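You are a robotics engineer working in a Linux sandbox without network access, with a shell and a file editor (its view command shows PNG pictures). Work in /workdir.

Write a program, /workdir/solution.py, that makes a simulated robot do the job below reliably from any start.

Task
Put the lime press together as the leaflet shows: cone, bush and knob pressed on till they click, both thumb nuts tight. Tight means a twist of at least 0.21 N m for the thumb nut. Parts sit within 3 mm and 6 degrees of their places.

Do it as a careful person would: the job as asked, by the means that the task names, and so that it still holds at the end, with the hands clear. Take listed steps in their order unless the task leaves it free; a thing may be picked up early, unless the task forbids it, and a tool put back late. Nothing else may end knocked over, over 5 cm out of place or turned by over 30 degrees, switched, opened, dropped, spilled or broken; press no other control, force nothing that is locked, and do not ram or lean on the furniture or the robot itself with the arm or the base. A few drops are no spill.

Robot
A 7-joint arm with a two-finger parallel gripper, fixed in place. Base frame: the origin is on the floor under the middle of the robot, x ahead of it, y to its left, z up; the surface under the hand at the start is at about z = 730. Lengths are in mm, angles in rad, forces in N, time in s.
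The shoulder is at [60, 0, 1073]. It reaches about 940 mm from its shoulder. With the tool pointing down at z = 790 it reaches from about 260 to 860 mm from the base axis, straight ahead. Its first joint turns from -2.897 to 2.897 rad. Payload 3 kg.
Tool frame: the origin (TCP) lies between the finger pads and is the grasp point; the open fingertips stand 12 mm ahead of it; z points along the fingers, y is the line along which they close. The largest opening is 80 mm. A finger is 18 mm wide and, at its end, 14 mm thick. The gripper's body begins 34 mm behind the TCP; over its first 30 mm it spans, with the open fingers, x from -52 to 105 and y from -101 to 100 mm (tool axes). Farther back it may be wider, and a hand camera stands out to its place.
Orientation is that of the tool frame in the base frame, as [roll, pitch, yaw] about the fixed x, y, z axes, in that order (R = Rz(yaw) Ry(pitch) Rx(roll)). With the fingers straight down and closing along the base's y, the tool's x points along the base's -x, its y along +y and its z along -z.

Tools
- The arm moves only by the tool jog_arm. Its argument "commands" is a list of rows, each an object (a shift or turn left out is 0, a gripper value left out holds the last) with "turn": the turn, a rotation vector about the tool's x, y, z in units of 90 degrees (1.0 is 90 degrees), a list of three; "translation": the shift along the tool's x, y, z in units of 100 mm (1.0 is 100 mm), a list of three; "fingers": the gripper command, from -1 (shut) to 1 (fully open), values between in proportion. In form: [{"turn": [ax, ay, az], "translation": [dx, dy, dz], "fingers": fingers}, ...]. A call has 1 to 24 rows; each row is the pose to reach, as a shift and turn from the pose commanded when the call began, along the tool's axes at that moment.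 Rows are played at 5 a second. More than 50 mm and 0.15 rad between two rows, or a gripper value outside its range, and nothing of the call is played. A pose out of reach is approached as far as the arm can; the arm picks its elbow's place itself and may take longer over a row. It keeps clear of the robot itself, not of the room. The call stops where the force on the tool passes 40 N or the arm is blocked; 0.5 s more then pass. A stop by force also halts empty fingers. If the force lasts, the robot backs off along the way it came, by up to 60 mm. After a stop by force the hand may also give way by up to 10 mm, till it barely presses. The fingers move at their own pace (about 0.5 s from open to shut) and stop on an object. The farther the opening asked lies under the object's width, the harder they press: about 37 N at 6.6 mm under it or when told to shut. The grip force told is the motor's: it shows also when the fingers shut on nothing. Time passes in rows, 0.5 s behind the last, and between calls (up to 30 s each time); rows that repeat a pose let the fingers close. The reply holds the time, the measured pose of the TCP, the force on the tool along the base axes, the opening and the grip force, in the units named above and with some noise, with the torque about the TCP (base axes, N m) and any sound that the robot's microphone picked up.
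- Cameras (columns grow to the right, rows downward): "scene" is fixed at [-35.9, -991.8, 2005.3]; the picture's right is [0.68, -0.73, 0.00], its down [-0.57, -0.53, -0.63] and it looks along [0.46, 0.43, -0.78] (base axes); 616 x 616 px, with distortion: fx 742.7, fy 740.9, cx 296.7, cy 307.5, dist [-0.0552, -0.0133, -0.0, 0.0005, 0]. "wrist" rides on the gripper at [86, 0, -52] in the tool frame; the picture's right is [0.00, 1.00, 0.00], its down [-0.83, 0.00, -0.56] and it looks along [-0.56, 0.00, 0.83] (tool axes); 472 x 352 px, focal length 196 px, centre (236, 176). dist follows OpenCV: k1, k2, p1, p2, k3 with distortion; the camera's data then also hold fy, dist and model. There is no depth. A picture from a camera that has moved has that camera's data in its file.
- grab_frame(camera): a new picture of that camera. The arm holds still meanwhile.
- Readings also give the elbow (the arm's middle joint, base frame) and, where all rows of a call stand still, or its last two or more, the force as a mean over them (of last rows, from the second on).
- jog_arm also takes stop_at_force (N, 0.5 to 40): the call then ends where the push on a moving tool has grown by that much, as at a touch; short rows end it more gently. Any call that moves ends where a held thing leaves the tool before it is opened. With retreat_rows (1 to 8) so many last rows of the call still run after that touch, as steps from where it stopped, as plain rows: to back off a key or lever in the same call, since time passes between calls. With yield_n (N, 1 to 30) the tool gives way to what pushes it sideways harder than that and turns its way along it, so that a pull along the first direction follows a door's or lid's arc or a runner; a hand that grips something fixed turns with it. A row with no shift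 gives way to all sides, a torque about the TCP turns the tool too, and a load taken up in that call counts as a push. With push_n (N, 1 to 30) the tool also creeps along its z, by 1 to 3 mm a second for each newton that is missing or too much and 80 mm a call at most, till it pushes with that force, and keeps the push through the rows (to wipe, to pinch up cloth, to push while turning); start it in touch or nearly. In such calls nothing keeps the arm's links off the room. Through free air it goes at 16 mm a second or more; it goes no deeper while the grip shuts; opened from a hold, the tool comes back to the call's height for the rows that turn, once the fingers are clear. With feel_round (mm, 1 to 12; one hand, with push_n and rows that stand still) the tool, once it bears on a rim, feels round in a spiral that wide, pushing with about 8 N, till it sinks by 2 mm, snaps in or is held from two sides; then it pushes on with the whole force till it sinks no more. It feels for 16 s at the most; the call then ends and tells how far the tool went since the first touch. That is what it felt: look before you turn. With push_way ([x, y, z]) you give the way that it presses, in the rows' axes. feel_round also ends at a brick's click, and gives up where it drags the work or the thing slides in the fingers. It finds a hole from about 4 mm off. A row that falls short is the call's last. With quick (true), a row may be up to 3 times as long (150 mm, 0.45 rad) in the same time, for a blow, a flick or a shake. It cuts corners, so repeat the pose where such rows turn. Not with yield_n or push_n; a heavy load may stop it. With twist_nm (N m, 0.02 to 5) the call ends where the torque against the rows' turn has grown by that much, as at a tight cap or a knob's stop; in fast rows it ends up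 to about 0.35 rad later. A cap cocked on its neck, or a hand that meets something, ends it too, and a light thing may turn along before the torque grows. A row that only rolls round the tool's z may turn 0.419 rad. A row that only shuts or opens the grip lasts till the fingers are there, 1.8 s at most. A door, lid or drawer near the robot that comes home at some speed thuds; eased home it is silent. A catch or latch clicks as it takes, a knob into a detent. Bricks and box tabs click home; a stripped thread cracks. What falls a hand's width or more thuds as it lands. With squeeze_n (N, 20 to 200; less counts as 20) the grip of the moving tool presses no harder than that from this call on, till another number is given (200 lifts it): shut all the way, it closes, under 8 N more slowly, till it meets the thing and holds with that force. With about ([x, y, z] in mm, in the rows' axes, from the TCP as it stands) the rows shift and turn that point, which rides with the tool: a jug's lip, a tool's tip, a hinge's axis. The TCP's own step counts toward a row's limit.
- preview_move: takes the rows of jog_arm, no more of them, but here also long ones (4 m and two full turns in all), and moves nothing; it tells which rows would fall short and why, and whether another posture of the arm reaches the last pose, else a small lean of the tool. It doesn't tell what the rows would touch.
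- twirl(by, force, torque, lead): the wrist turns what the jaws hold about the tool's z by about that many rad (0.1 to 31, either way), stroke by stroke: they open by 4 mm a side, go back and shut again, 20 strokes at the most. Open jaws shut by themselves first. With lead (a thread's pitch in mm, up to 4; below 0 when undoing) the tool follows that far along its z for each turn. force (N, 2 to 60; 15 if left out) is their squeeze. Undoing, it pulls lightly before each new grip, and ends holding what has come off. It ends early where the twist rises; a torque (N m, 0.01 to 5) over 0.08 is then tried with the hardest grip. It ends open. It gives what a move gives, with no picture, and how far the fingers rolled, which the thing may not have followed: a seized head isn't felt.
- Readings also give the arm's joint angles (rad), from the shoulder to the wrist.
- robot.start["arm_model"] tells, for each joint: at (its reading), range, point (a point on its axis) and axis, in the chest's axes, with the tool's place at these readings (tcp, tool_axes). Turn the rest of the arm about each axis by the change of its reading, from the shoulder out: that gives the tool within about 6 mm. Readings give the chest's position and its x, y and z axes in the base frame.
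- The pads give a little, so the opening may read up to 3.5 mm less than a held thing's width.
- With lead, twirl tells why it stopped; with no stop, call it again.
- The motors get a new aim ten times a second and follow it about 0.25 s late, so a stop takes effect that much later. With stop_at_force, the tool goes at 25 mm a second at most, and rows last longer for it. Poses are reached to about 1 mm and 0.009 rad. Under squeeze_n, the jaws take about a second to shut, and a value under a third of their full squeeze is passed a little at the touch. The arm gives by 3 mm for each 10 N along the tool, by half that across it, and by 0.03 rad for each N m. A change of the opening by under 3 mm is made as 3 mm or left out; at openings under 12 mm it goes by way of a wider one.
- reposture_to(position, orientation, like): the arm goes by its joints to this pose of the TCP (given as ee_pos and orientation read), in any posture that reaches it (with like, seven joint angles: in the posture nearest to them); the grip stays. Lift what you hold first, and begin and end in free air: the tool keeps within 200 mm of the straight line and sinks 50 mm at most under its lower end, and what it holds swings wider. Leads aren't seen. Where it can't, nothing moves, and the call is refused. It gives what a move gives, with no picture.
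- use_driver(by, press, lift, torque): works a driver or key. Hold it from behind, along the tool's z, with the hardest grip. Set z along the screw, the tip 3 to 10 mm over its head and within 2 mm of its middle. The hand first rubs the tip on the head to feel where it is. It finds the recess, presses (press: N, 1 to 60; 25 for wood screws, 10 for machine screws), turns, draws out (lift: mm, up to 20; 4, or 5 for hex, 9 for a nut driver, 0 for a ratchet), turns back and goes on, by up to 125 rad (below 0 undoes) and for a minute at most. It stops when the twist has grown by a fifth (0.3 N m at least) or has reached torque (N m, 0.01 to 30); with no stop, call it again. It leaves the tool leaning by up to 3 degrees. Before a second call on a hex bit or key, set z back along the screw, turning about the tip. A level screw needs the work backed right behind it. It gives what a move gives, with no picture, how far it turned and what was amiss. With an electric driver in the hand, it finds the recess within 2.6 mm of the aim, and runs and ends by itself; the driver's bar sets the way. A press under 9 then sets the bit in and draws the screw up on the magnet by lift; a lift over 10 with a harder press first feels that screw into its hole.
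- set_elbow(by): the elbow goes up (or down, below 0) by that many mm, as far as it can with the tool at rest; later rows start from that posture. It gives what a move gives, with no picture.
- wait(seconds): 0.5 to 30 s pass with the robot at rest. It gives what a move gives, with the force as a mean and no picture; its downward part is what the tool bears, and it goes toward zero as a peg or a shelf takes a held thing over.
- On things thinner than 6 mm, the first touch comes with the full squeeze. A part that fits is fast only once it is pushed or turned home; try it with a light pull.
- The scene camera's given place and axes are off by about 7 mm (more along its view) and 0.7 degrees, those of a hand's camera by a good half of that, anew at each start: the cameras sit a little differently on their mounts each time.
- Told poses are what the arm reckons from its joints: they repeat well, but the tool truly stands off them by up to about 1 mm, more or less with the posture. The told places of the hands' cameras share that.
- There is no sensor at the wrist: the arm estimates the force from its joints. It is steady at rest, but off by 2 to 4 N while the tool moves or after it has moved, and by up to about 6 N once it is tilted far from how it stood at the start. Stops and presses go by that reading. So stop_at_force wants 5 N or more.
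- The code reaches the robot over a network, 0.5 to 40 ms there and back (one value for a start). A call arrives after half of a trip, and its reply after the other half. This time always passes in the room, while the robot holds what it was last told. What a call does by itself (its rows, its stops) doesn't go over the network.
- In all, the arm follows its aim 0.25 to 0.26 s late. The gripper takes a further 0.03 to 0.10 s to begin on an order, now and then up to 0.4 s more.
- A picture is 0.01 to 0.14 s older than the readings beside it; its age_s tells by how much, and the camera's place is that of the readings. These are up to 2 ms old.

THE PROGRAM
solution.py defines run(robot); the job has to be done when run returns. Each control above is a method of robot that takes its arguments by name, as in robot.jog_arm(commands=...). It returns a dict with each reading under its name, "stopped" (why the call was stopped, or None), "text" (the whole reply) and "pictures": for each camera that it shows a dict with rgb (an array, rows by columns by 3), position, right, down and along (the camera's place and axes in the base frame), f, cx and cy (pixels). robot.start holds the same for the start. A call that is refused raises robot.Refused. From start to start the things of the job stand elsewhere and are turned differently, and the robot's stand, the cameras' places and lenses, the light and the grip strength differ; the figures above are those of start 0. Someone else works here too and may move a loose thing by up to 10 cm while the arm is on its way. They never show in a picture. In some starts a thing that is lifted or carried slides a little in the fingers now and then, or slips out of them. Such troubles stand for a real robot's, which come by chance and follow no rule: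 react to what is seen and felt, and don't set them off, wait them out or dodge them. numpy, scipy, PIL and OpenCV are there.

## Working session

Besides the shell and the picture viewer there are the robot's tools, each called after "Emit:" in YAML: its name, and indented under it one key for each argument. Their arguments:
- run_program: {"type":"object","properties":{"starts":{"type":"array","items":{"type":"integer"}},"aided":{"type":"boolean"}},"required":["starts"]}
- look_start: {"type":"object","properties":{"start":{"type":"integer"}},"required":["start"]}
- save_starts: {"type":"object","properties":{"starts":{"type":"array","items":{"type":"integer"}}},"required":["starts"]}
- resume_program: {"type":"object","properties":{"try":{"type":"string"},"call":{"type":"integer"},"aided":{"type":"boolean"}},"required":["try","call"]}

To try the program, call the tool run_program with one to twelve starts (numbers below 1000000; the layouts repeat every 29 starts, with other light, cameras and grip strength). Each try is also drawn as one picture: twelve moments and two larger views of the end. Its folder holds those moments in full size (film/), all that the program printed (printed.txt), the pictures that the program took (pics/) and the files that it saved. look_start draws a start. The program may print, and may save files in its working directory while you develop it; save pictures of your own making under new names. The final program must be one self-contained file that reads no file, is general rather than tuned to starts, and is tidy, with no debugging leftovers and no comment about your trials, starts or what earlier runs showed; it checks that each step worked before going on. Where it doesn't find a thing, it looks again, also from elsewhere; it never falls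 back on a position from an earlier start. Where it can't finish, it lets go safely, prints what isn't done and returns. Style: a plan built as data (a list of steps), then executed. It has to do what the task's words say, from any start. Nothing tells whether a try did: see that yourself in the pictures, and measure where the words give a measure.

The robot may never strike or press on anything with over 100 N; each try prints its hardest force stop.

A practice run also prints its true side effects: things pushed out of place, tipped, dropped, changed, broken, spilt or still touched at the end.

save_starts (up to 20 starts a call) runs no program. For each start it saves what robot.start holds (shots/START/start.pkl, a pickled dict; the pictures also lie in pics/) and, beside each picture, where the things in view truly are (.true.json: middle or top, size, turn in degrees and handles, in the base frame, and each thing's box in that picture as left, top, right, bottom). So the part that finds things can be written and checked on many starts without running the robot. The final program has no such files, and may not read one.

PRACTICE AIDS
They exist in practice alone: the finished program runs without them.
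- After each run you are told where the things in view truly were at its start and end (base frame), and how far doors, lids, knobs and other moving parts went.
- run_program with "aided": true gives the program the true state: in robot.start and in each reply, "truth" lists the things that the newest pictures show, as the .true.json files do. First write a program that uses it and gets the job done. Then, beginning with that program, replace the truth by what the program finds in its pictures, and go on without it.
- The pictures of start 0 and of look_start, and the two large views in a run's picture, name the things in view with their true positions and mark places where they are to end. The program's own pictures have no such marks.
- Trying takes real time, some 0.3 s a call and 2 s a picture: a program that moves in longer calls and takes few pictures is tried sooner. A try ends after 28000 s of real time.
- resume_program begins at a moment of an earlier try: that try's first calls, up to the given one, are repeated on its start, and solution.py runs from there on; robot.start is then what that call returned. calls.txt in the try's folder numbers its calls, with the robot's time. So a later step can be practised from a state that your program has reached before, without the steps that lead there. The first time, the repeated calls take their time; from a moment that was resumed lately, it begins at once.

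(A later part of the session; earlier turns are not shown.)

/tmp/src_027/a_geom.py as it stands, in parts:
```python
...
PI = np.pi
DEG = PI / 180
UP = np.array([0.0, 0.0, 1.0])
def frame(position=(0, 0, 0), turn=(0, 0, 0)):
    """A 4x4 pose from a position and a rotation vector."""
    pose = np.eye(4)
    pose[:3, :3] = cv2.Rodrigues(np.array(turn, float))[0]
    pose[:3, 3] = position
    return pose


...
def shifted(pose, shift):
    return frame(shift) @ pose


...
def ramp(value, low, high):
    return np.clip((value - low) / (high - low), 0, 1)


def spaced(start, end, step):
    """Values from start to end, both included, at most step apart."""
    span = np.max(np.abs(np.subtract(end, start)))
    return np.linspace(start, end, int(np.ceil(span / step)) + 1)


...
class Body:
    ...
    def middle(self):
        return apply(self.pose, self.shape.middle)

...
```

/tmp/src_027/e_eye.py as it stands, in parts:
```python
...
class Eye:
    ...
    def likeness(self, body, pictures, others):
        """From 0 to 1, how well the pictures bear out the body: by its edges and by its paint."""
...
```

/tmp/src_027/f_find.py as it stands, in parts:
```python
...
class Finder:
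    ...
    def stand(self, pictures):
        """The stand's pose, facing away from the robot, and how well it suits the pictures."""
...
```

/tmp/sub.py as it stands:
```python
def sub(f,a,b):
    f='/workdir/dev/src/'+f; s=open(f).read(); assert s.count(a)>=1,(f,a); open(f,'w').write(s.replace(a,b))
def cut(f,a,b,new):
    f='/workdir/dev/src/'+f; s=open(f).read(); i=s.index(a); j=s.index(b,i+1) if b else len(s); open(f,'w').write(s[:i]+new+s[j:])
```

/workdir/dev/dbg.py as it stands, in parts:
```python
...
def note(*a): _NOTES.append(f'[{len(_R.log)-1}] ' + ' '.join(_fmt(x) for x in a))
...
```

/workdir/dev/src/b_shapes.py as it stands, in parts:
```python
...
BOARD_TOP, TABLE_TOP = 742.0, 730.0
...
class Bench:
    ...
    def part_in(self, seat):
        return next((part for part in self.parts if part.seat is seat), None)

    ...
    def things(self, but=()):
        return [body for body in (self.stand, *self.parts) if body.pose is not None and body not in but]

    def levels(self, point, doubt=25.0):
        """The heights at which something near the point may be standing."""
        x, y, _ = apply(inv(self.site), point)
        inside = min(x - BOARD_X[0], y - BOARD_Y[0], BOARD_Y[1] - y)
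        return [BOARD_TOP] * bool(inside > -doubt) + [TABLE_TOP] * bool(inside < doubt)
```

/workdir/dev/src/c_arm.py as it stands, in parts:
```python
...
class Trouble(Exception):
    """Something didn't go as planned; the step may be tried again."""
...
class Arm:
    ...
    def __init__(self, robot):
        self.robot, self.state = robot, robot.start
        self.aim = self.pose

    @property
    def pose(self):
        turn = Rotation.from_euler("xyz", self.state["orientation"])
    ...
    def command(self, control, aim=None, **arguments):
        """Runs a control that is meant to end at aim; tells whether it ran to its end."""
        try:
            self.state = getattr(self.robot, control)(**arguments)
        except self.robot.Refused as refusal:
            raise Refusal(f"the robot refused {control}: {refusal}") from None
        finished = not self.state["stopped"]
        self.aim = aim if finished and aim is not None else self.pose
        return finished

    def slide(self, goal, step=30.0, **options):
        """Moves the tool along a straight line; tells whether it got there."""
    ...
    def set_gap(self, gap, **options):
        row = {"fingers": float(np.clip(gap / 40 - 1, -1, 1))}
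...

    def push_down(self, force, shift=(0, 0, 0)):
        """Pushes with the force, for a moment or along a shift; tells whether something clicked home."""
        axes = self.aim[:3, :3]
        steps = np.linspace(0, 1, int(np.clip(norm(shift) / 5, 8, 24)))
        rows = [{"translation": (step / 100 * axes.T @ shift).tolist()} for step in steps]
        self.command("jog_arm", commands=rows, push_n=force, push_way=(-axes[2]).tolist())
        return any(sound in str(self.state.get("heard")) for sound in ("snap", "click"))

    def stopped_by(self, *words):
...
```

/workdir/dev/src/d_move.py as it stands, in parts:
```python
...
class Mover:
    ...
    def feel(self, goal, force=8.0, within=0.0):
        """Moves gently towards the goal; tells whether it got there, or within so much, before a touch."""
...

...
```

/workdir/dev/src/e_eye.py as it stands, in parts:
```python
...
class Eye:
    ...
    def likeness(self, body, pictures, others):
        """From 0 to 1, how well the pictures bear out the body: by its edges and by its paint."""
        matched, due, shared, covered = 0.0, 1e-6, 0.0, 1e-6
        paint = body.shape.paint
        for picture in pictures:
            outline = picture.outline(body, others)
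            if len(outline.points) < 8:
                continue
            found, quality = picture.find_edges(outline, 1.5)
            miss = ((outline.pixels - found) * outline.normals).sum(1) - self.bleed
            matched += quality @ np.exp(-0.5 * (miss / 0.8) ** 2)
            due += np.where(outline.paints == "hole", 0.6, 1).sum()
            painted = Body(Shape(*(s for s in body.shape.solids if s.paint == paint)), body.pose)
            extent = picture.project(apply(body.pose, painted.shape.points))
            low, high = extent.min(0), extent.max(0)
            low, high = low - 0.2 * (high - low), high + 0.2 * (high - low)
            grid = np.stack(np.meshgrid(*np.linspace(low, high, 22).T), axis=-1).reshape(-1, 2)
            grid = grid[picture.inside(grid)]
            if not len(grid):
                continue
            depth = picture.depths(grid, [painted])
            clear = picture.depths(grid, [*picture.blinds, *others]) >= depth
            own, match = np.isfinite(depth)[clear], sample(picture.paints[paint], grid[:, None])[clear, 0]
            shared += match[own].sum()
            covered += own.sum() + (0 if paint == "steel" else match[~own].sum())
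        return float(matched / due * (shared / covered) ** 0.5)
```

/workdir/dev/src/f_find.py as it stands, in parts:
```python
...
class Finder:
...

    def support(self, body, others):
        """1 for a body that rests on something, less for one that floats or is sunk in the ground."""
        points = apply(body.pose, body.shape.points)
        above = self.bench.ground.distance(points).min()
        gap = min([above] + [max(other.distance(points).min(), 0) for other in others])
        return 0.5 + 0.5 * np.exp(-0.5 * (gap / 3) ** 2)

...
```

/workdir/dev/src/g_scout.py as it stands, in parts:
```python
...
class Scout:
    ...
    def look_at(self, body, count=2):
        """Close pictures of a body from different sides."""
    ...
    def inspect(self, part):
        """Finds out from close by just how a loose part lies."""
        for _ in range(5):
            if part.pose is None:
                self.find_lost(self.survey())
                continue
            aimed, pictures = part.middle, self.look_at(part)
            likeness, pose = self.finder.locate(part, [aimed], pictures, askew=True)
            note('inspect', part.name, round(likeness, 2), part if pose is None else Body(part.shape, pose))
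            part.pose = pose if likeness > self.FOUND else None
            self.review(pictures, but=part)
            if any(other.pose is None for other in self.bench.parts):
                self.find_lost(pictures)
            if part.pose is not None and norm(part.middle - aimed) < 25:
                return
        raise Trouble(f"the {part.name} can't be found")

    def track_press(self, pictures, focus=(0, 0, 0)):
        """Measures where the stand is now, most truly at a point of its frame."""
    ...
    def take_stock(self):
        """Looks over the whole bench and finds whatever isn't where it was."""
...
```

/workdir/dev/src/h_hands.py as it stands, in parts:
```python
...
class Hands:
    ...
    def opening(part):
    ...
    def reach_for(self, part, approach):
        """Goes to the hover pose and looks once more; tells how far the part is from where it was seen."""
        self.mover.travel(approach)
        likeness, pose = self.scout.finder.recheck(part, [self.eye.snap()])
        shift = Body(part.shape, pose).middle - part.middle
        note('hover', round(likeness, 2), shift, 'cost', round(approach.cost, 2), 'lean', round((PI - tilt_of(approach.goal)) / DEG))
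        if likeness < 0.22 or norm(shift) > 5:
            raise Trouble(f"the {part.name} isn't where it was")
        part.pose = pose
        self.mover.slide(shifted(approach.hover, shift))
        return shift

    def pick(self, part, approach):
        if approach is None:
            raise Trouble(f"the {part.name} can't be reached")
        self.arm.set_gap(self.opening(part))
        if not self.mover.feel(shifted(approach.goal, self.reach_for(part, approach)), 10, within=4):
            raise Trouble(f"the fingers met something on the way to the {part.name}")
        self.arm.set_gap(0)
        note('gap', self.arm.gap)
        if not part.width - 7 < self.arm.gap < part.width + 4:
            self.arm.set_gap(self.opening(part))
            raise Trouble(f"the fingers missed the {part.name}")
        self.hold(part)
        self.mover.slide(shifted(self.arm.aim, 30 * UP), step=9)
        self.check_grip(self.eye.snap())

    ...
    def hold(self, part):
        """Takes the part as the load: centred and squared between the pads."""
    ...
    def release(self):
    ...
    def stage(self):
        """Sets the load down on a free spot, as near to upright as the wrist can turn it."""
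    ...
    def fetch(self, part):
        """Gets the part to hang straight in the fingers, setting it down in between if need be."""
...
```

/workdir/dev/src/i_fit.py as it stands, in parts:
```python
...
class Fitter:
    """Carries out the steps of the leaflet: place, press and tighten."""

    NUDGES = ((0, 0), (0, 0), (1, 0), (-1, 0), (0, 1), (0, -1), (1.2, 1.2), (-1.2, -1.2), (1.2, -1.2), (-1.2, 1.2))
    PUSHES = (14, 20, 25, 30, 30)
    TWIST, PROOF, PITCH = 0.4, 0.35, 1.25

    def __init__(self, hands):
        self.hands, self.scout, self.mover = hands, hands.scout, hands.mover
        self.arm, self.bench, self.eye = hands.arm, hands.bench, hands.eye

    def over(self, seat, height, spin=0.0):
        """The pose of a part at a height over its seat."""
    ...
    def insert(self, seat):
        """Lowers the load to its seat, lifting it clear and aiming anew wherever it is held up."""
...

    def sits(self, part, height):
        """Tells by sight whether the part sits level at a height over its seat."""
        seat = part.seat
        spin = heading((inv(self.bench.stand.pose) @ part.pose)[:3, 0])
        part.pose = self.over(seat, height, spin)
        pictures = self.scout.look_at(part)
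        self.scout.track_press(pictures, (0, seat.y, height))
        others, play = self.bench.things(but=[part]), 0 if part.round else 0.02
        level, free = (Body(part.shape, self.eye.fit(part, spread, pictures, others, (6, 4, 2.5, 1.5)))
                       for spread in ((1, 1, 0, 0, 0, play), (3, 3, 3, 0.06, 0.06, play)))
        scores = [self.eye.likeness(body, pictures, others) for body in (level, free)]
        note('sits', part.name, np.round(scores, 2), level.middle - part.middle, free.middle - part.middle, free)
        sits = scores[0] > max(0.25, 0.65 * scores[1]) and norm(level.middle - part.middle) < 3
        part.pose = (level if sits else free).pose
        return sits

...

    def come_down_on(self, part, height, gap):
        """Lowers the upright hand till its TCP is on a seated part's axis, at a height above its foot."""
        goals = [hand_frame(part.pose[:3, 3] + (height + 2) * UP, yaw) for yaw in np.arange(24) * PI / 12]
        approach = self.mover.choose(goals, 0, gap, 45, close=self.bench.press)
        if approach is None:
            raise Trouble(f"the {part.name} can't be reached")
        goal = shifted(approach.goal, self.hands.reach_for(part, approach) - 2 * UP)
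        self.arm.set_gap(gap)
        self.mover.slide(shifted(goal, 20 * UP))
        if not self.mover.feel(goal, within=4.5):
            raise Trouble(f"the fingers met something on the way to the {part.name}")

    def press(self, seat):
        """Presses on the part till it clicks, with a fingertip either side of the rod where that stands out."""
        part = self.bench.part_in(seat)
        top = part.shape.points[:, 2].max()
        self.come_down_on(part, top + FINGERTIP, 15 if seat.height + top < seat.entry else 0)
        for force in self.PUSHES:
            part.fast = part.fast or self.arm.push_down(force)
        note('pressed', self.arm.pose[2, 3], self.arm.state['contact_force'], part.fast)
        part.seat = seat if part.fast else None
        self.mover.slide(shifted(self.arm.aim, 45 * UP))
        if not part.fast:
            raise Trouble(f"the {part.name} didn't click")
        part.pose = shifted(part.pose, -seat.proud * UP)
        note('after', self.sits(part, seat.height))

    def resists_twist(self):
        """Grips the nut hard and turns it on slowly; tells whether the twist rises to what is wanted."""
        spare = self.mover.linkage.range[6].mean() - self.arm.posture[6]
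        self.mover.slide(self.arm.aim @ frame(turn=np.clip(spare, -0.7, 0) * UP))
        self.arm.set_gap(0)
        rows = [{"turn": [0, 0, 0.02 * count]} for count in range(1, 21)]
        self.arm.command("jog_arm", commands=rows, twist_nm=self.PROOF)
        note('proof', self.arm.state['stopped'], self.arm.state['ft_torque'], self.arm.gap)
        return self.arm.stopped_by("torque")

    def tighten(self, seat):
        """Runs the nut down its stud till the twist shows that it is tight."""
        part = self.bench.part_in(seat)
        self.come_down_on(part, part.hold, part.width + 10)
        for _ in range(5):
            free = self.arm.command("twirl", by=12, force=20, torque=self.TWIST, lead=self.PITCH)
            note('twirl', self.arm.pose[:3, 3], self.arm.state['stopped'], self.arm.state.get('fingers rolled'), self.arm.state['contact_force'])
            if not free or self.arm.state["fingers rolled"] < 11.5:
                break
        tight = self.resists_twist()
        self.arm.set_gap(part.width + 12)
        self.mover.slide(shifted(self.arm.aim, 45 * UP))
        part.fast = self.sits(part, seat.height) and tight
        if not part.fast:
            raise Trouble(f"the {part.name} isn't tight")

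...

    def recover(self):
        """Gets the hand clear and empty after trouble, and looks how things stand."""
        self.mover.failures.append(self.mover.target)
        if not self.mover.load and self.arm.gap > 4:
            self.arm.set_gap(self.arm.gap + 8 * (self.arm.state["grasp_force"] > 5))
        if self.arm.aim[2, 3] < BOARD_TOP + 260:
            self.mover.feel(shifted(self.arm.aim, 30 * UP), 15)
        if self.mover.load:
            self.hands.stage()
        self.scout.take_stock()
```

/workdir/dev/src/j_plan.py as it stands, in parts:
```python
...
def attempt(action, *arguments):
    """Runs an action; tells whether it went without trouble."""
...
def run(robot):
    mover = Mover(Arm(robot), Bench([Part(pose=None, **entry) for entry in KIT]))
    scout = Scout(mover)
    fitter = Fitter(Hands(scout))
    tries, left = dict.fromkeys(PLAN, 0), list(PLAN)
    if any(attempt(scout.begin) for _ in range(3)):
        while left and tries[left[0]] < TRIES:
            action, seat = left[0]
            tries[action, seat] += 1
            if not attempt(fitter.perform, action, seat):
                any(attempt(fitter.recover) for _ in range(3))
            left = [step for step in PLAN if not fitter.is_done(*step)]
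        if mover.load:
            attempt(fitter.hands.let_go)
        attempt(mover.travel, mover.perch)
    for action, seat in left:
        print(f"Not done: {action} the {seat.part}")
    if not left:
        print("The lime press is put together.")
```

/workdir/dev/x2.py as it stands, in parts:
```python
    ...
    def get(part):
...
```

View /workdir/v/a.png

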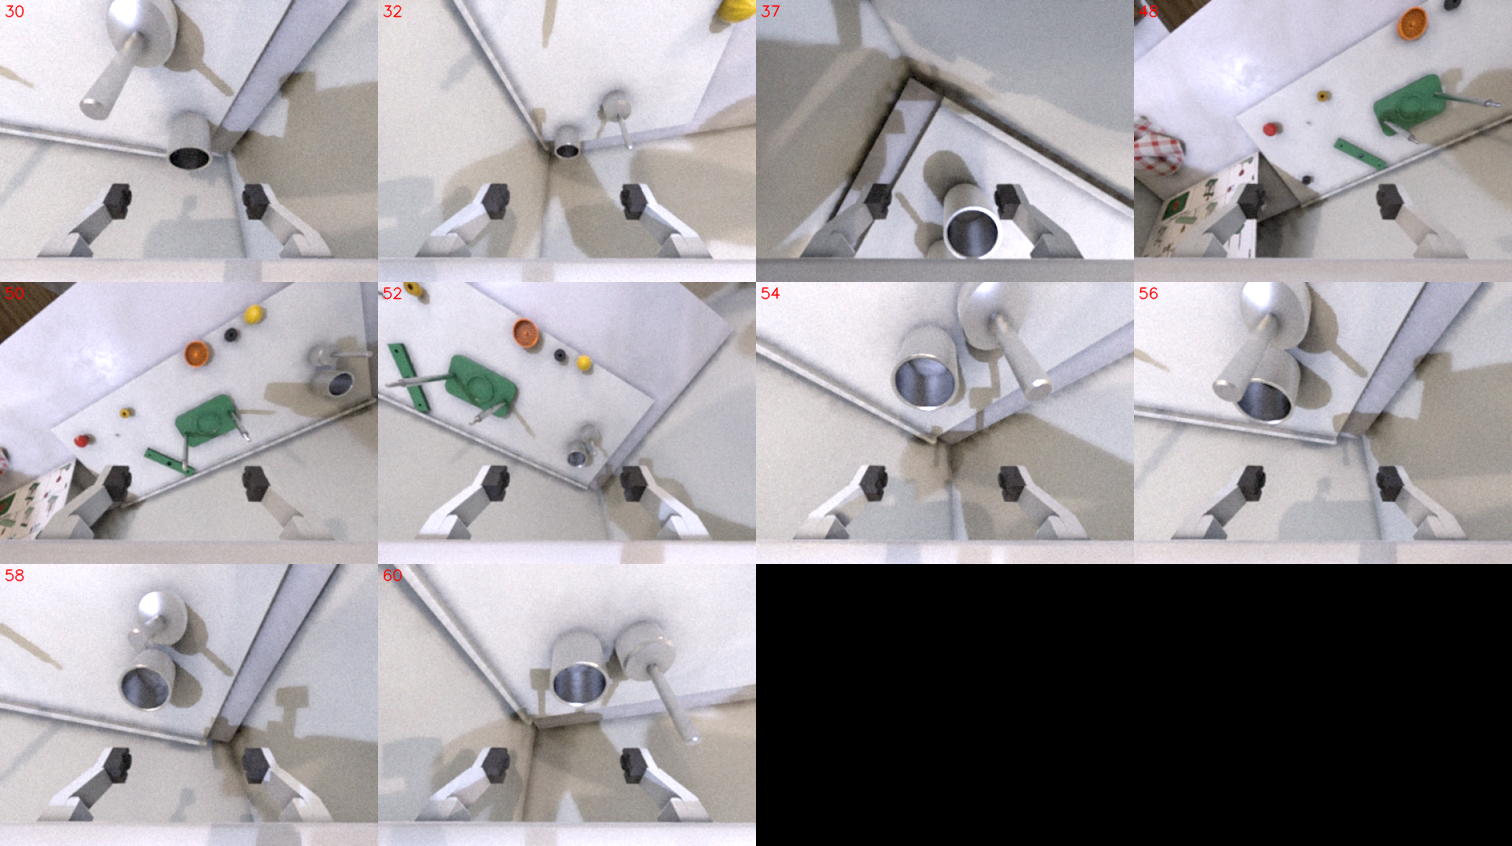

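```bash
cd /workdir && cat dev/x2.py && cat > /tmp/e6.py <<'EOF'
exec(open('/workdir/dev/sub.py').read())
sub('e_eye.py','''        return float(matched / due * (shared / covered) ** 0.5)
''','''        by_chance = 0.2 if paint == "steel" else 0
        return float(ramp(matched / due * (shared / covered) ** 0.5, by_chance, 1))
''')
sub('f_find.py','''    def support(self''','''    def settle(self, part, pictures):
        """The part's pose, made level if it is as good as standing on the bench."""
        axis = part.pose[:3, 2]
        level = frame(turn=np.cross(axis, UP) * np.sign(axis[2]))[:3, :3]
        pose = frame(part.middle)
        pose[:3, :3] = level @ part.pose[:3, :3]
        pose = pose @ frame(-part.shape.middle)
        above = min((part.middle[2] - part.shape.middle[2] - z for z in self.bench.levels(part.middle)), key=abs)
        if abs(axis[2]) < np.cos(5 * DEG) or abs(above) > 3.5:
            return part.pose
        spread = (3, 3, 0, 0, 0, 0 if part.round else 0.03)
        return self.eye.fit(Body(part.shape, shifted(pose, -above * UP)), spread, pictures, self.bench.things(but=[part]))

    def support(self''')
sub('g_scout.py','''            if part.pose is not None and norm(part.middle - aimed) < 25:
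                return
''','''            if part.pose is not None and norm(part.middle - aimed) < 25:
                part.pose = self.finder.settle(part, pictures)
                return
''')
sub('h_hands.py','''        if likeness < 0.22 or norm(shift) > 5:
''','''        if likeness < 0.2 or norm(shift) > 5:
            part.pose = part.pose if part.seat else None
''')
sub('h_hands.py','''            self.arm.set_gap(self.opening(part))
            raise Trouble(f"the fingers missed the {part.name}")
        self.hold(part)
        self.mover.slide(shifted(self.arm.aim, 30 * UP), step=9)
''','''            self.arm.set_gap(self.opening(part))
            part.pose = None
            raise Trouble(f"the fingers missed the {part.name}")
        self.hold(part)
        if not self.mover.feel(shifted(self.arm.aim, 30 * UP), 14):
            self.release()
            raise Trouble(f"the {part.name} is stuck")
''')
# clicks
sub('c_arm.py','''        self.aim = self.pose

    @property
    def pose''','''        self.aim, self.clicked = self.pose, False

    @property
    def pose''')
sub('c_arm.py','''        finished = not self.state["stopped"]
''','''        self.clicked |= any(sound in str(self.state.get("heard")) for sound in ("snap", "click"))
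        finished = not self.state["stopped"]
''')
sub('c_arm.py','''        """Pushes with the force, for a moment or along a shift; tells whether something clicked home."""''','''        """Pushes with the force, for a moment or along a shift."""''')
sub('c_arm.py','''        return any(sound in str(self.state.get("heard")) for sound in ("snap", "click"))
''','')
cut('i_fit.py','    NUDGES =','    PUSHES =','''    NUDGES = ((0, 0), (0, 0), (-1, 0), (1, 0), (-2, 0), (2, 0), (0, 1), (0, -1),
              (-1.2, 1.2), (1.2, -1.2), (-1.2, -1.2), (1.2, 1.2))
''')
cut('i_fit.py','    def sits(','    def come_down_on(','''    def sits(self, part, seat, *heights):
        """Tells by sight whether the part sits level at one of the heights over the seat."""
        part.seat, part.pose = None, self.over(seat, heights[0], PI / 2)
        pictures = self.scout.look_at(part)
        self.scout.track_press(pictures, (0, seat.y, seat.height))
        others, play = self.bench.things(but=[part]), 0 if part.round else 0.02

        def fit(height, spread):
            start = Body(part.shape, self.over(seat, height, PI / 2))
            body = Body(part.shape, self.eye.fit(start, spread, pictures, others, (6, 4, 2.5, 1.5)))
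            return self.eye.likeness(body, pictures, others), norm(body.middle - start.middle), body.pose

        level, off, pose = max((fit(height, (1, 1, 0, 0, 0, play)) for height in heights), key=lambda fit: fit[0])
        free, _, part.pose = fit(np.mean(heights), (3, 3, 3, 0.06, 0.06, play))
        note('sits', part.name, np.round([level, free], 2), round(off, 1), part)
        if level > max(0.22, 0.6 * free) and off < 3:
            part.seat, part.pose = seat, pose
        return part.seat is seat

    def nearest(self, seat, lost=np.inf):
        """The nearest loose part for the seat and its distance; a lost one counts as that far off."""
        spot = self.over(seat, seat.height)[:3, 3]
        ways = {part: lost if part.pose is None else norm(part.middle - spot)
                for part in self.bench.parts if part.name == seat.part and not part.seat}
        return min(ways.items(), key=lambda way: way[1])

    def place(self, seat):
        """Puts the nearest loose part of its kind into the seat."""
        part, _ = self.nearest(seat)
        self.hands.fetch(part)
        self.arm.clicked = False
        self.insert(seat)
        self.hands.release()
        self.mover.slide(shifted(self.arm.aim, 45 * UP))
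        if not self.sits(part, seat, seat.height + seat.proud):
            raise Trouble(f"the {part.name} doesn't sit in its place")

''')
cut('i_fit.py','        for force in self.PUSHES:','    def resists_twist','''        for force in self.PUSHES:
            if not self.arm.clicked:
                self.arm.push_down(force)
        part.fast = self.arm.clicked
        note('pressed', self.arm.pose[2, 3], self.arm.state['contact_force'], part.fast)
        self.mover.slide(shifted(self.arm.aim, 45 * UP))
        if not part.fast:
            raise Trouble(f"the {part.name} didn't click")
        part.pose = shifted(part.pose, -seat.proud * UP)

''')
sub('i_fit.py','part.fast = self.sits(part, seat.height) and tight','part.fast = self.sits(part, seat, seat.height) and tight')
cut('i_fit.py','    def recover(',None,'''    def check_seat(self, seat):
        """Looks whether the seat still holds its part, or whether one has dropped into it."""
        part = self.bench.part_in(seat)
        part, distance = (part, 0) if part else self.nearest(seat, lost=0)
        if distance < 75 and not part.fast:
            pose = part.pose
            if not self.sits(part, seat, *spaced(seat.height + seat.proud, seat.height, 2)):
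                part.pose = pose

    def recover(self, seat):
        """Gets the hand clear and empty after trouble at a seat, and looks how things stand."""
        self.mover.failures.append(self.mover.target)
        if not self.mover.load and self.arm.gap > 4:
            self.arm.set_gap(self.arm.gap + 8 * (self.arm.state["grasp_force"] > 5))
        if self.arm.aim[2, 3] < BOARD_TOP + 260:
            self.mover.feel(shifted(self.arm.aim, 30 * UP), 15)
        if self.mover.load:
            self.hands.stage()
        self.scout.take_stock()
        self.check_seat(seat)
        if not self.bench.part_in(seat) and len(self.bench.press) > 1:
            self.check_seat(self.bench.press[-1].seat)


''')
sub('j_plan.py','attempt(fitter.recover)','attempt(fitter.recover, seat)')
EOF
python3 /tmp/e6.py; ./build.sh
```

```text
def _run(robot):
    mover = Mover(Arm(robot), Bench([Part(pose=None, **entry) for entry in KIT]))
    scout = Scout(mover); hands = Hands(scout); fitter = Fitter(hands); scout.begin(); arm = mover.arm
    rng = np.random.default_rng(int(abs(arm.robot.start['pictures']['scene']['position'][0]) * 100))
    def get(part):
        for k in range(4):
            if attempt(hands.fetch, part): return True
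            any(attempt(fitter.recover) for _ in range(3))
    def drop(part):
        site = mover.bench.site; p = inv(site) @ arm.pose; p = p[:3, 3]
        y = np.clip(p[1], -330, 330); y = np.sign(y) * max(abs(y), 170)
        ap = mover.choose([site @ hand_frame((-60, y, part.hold + rng.uniform(90, 150)), a * 0.5, l) for l in [rng.uniform(-.5, .5)] for a in range(12)], rng.uniform(0, 1, 12), arm.gap)
        if ap: mover.travel(ap)
        arm.set_gap(80); mover.load = None; part.pose = None
    res = []
    for part in [mover.bench.parts[i] for i in DROP]:
        note('=====', part.name)
        if not get(part): res.append(part.name + ':NOFETCH'); continue
        attempt(drop, part); n0 = len(robot.log)
        any(attempt(fitter.recover) for _ in range(3))
        ok = get(part); res.append(f'{part.name}:{"ok" if ok else "FAIL"} {len(robot.log)-n0}')
        if ok and not attempt(hands.stage): any(attempt(fitter.recover) for _ in range(3))
    _print(res)
DROP = (0, 1, 2, 3, 4, 5, 6, 8)
1754 solution.py
```

```bash
cd /workdir; wc -l dev/src/*.py; cat build.sh
```

```text
  183 dev/src/a_geom.py
  126 dev/src/b_shapes.py
  154 dev/src/c_arm.py
  163 dev/src/d_move.py
  278 dev/src/e_eye.py
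  129 dev/src/f_find.py
  148 dev/src/g_scout.py
  245 dev/src/h_hands.py
  205 dev/src/i_fit.py
   73 dev/src/j_plan.py
 1704 total
#!/bin/sh
# ./build.sh [extra files]: development build;  ./build.sh final: tidy build
cd /workdir
if [ "$1" = final ]; then cat dev/src/*.py | grep -v '^ *note(' > solution.py
else cat dev/src/*.py dev/rec.py dev/dbg.py "$@" > solution.py; fi
python3 -c "import ast;ast.parse(open('solution.py').read())" && wc -l solution.py
```

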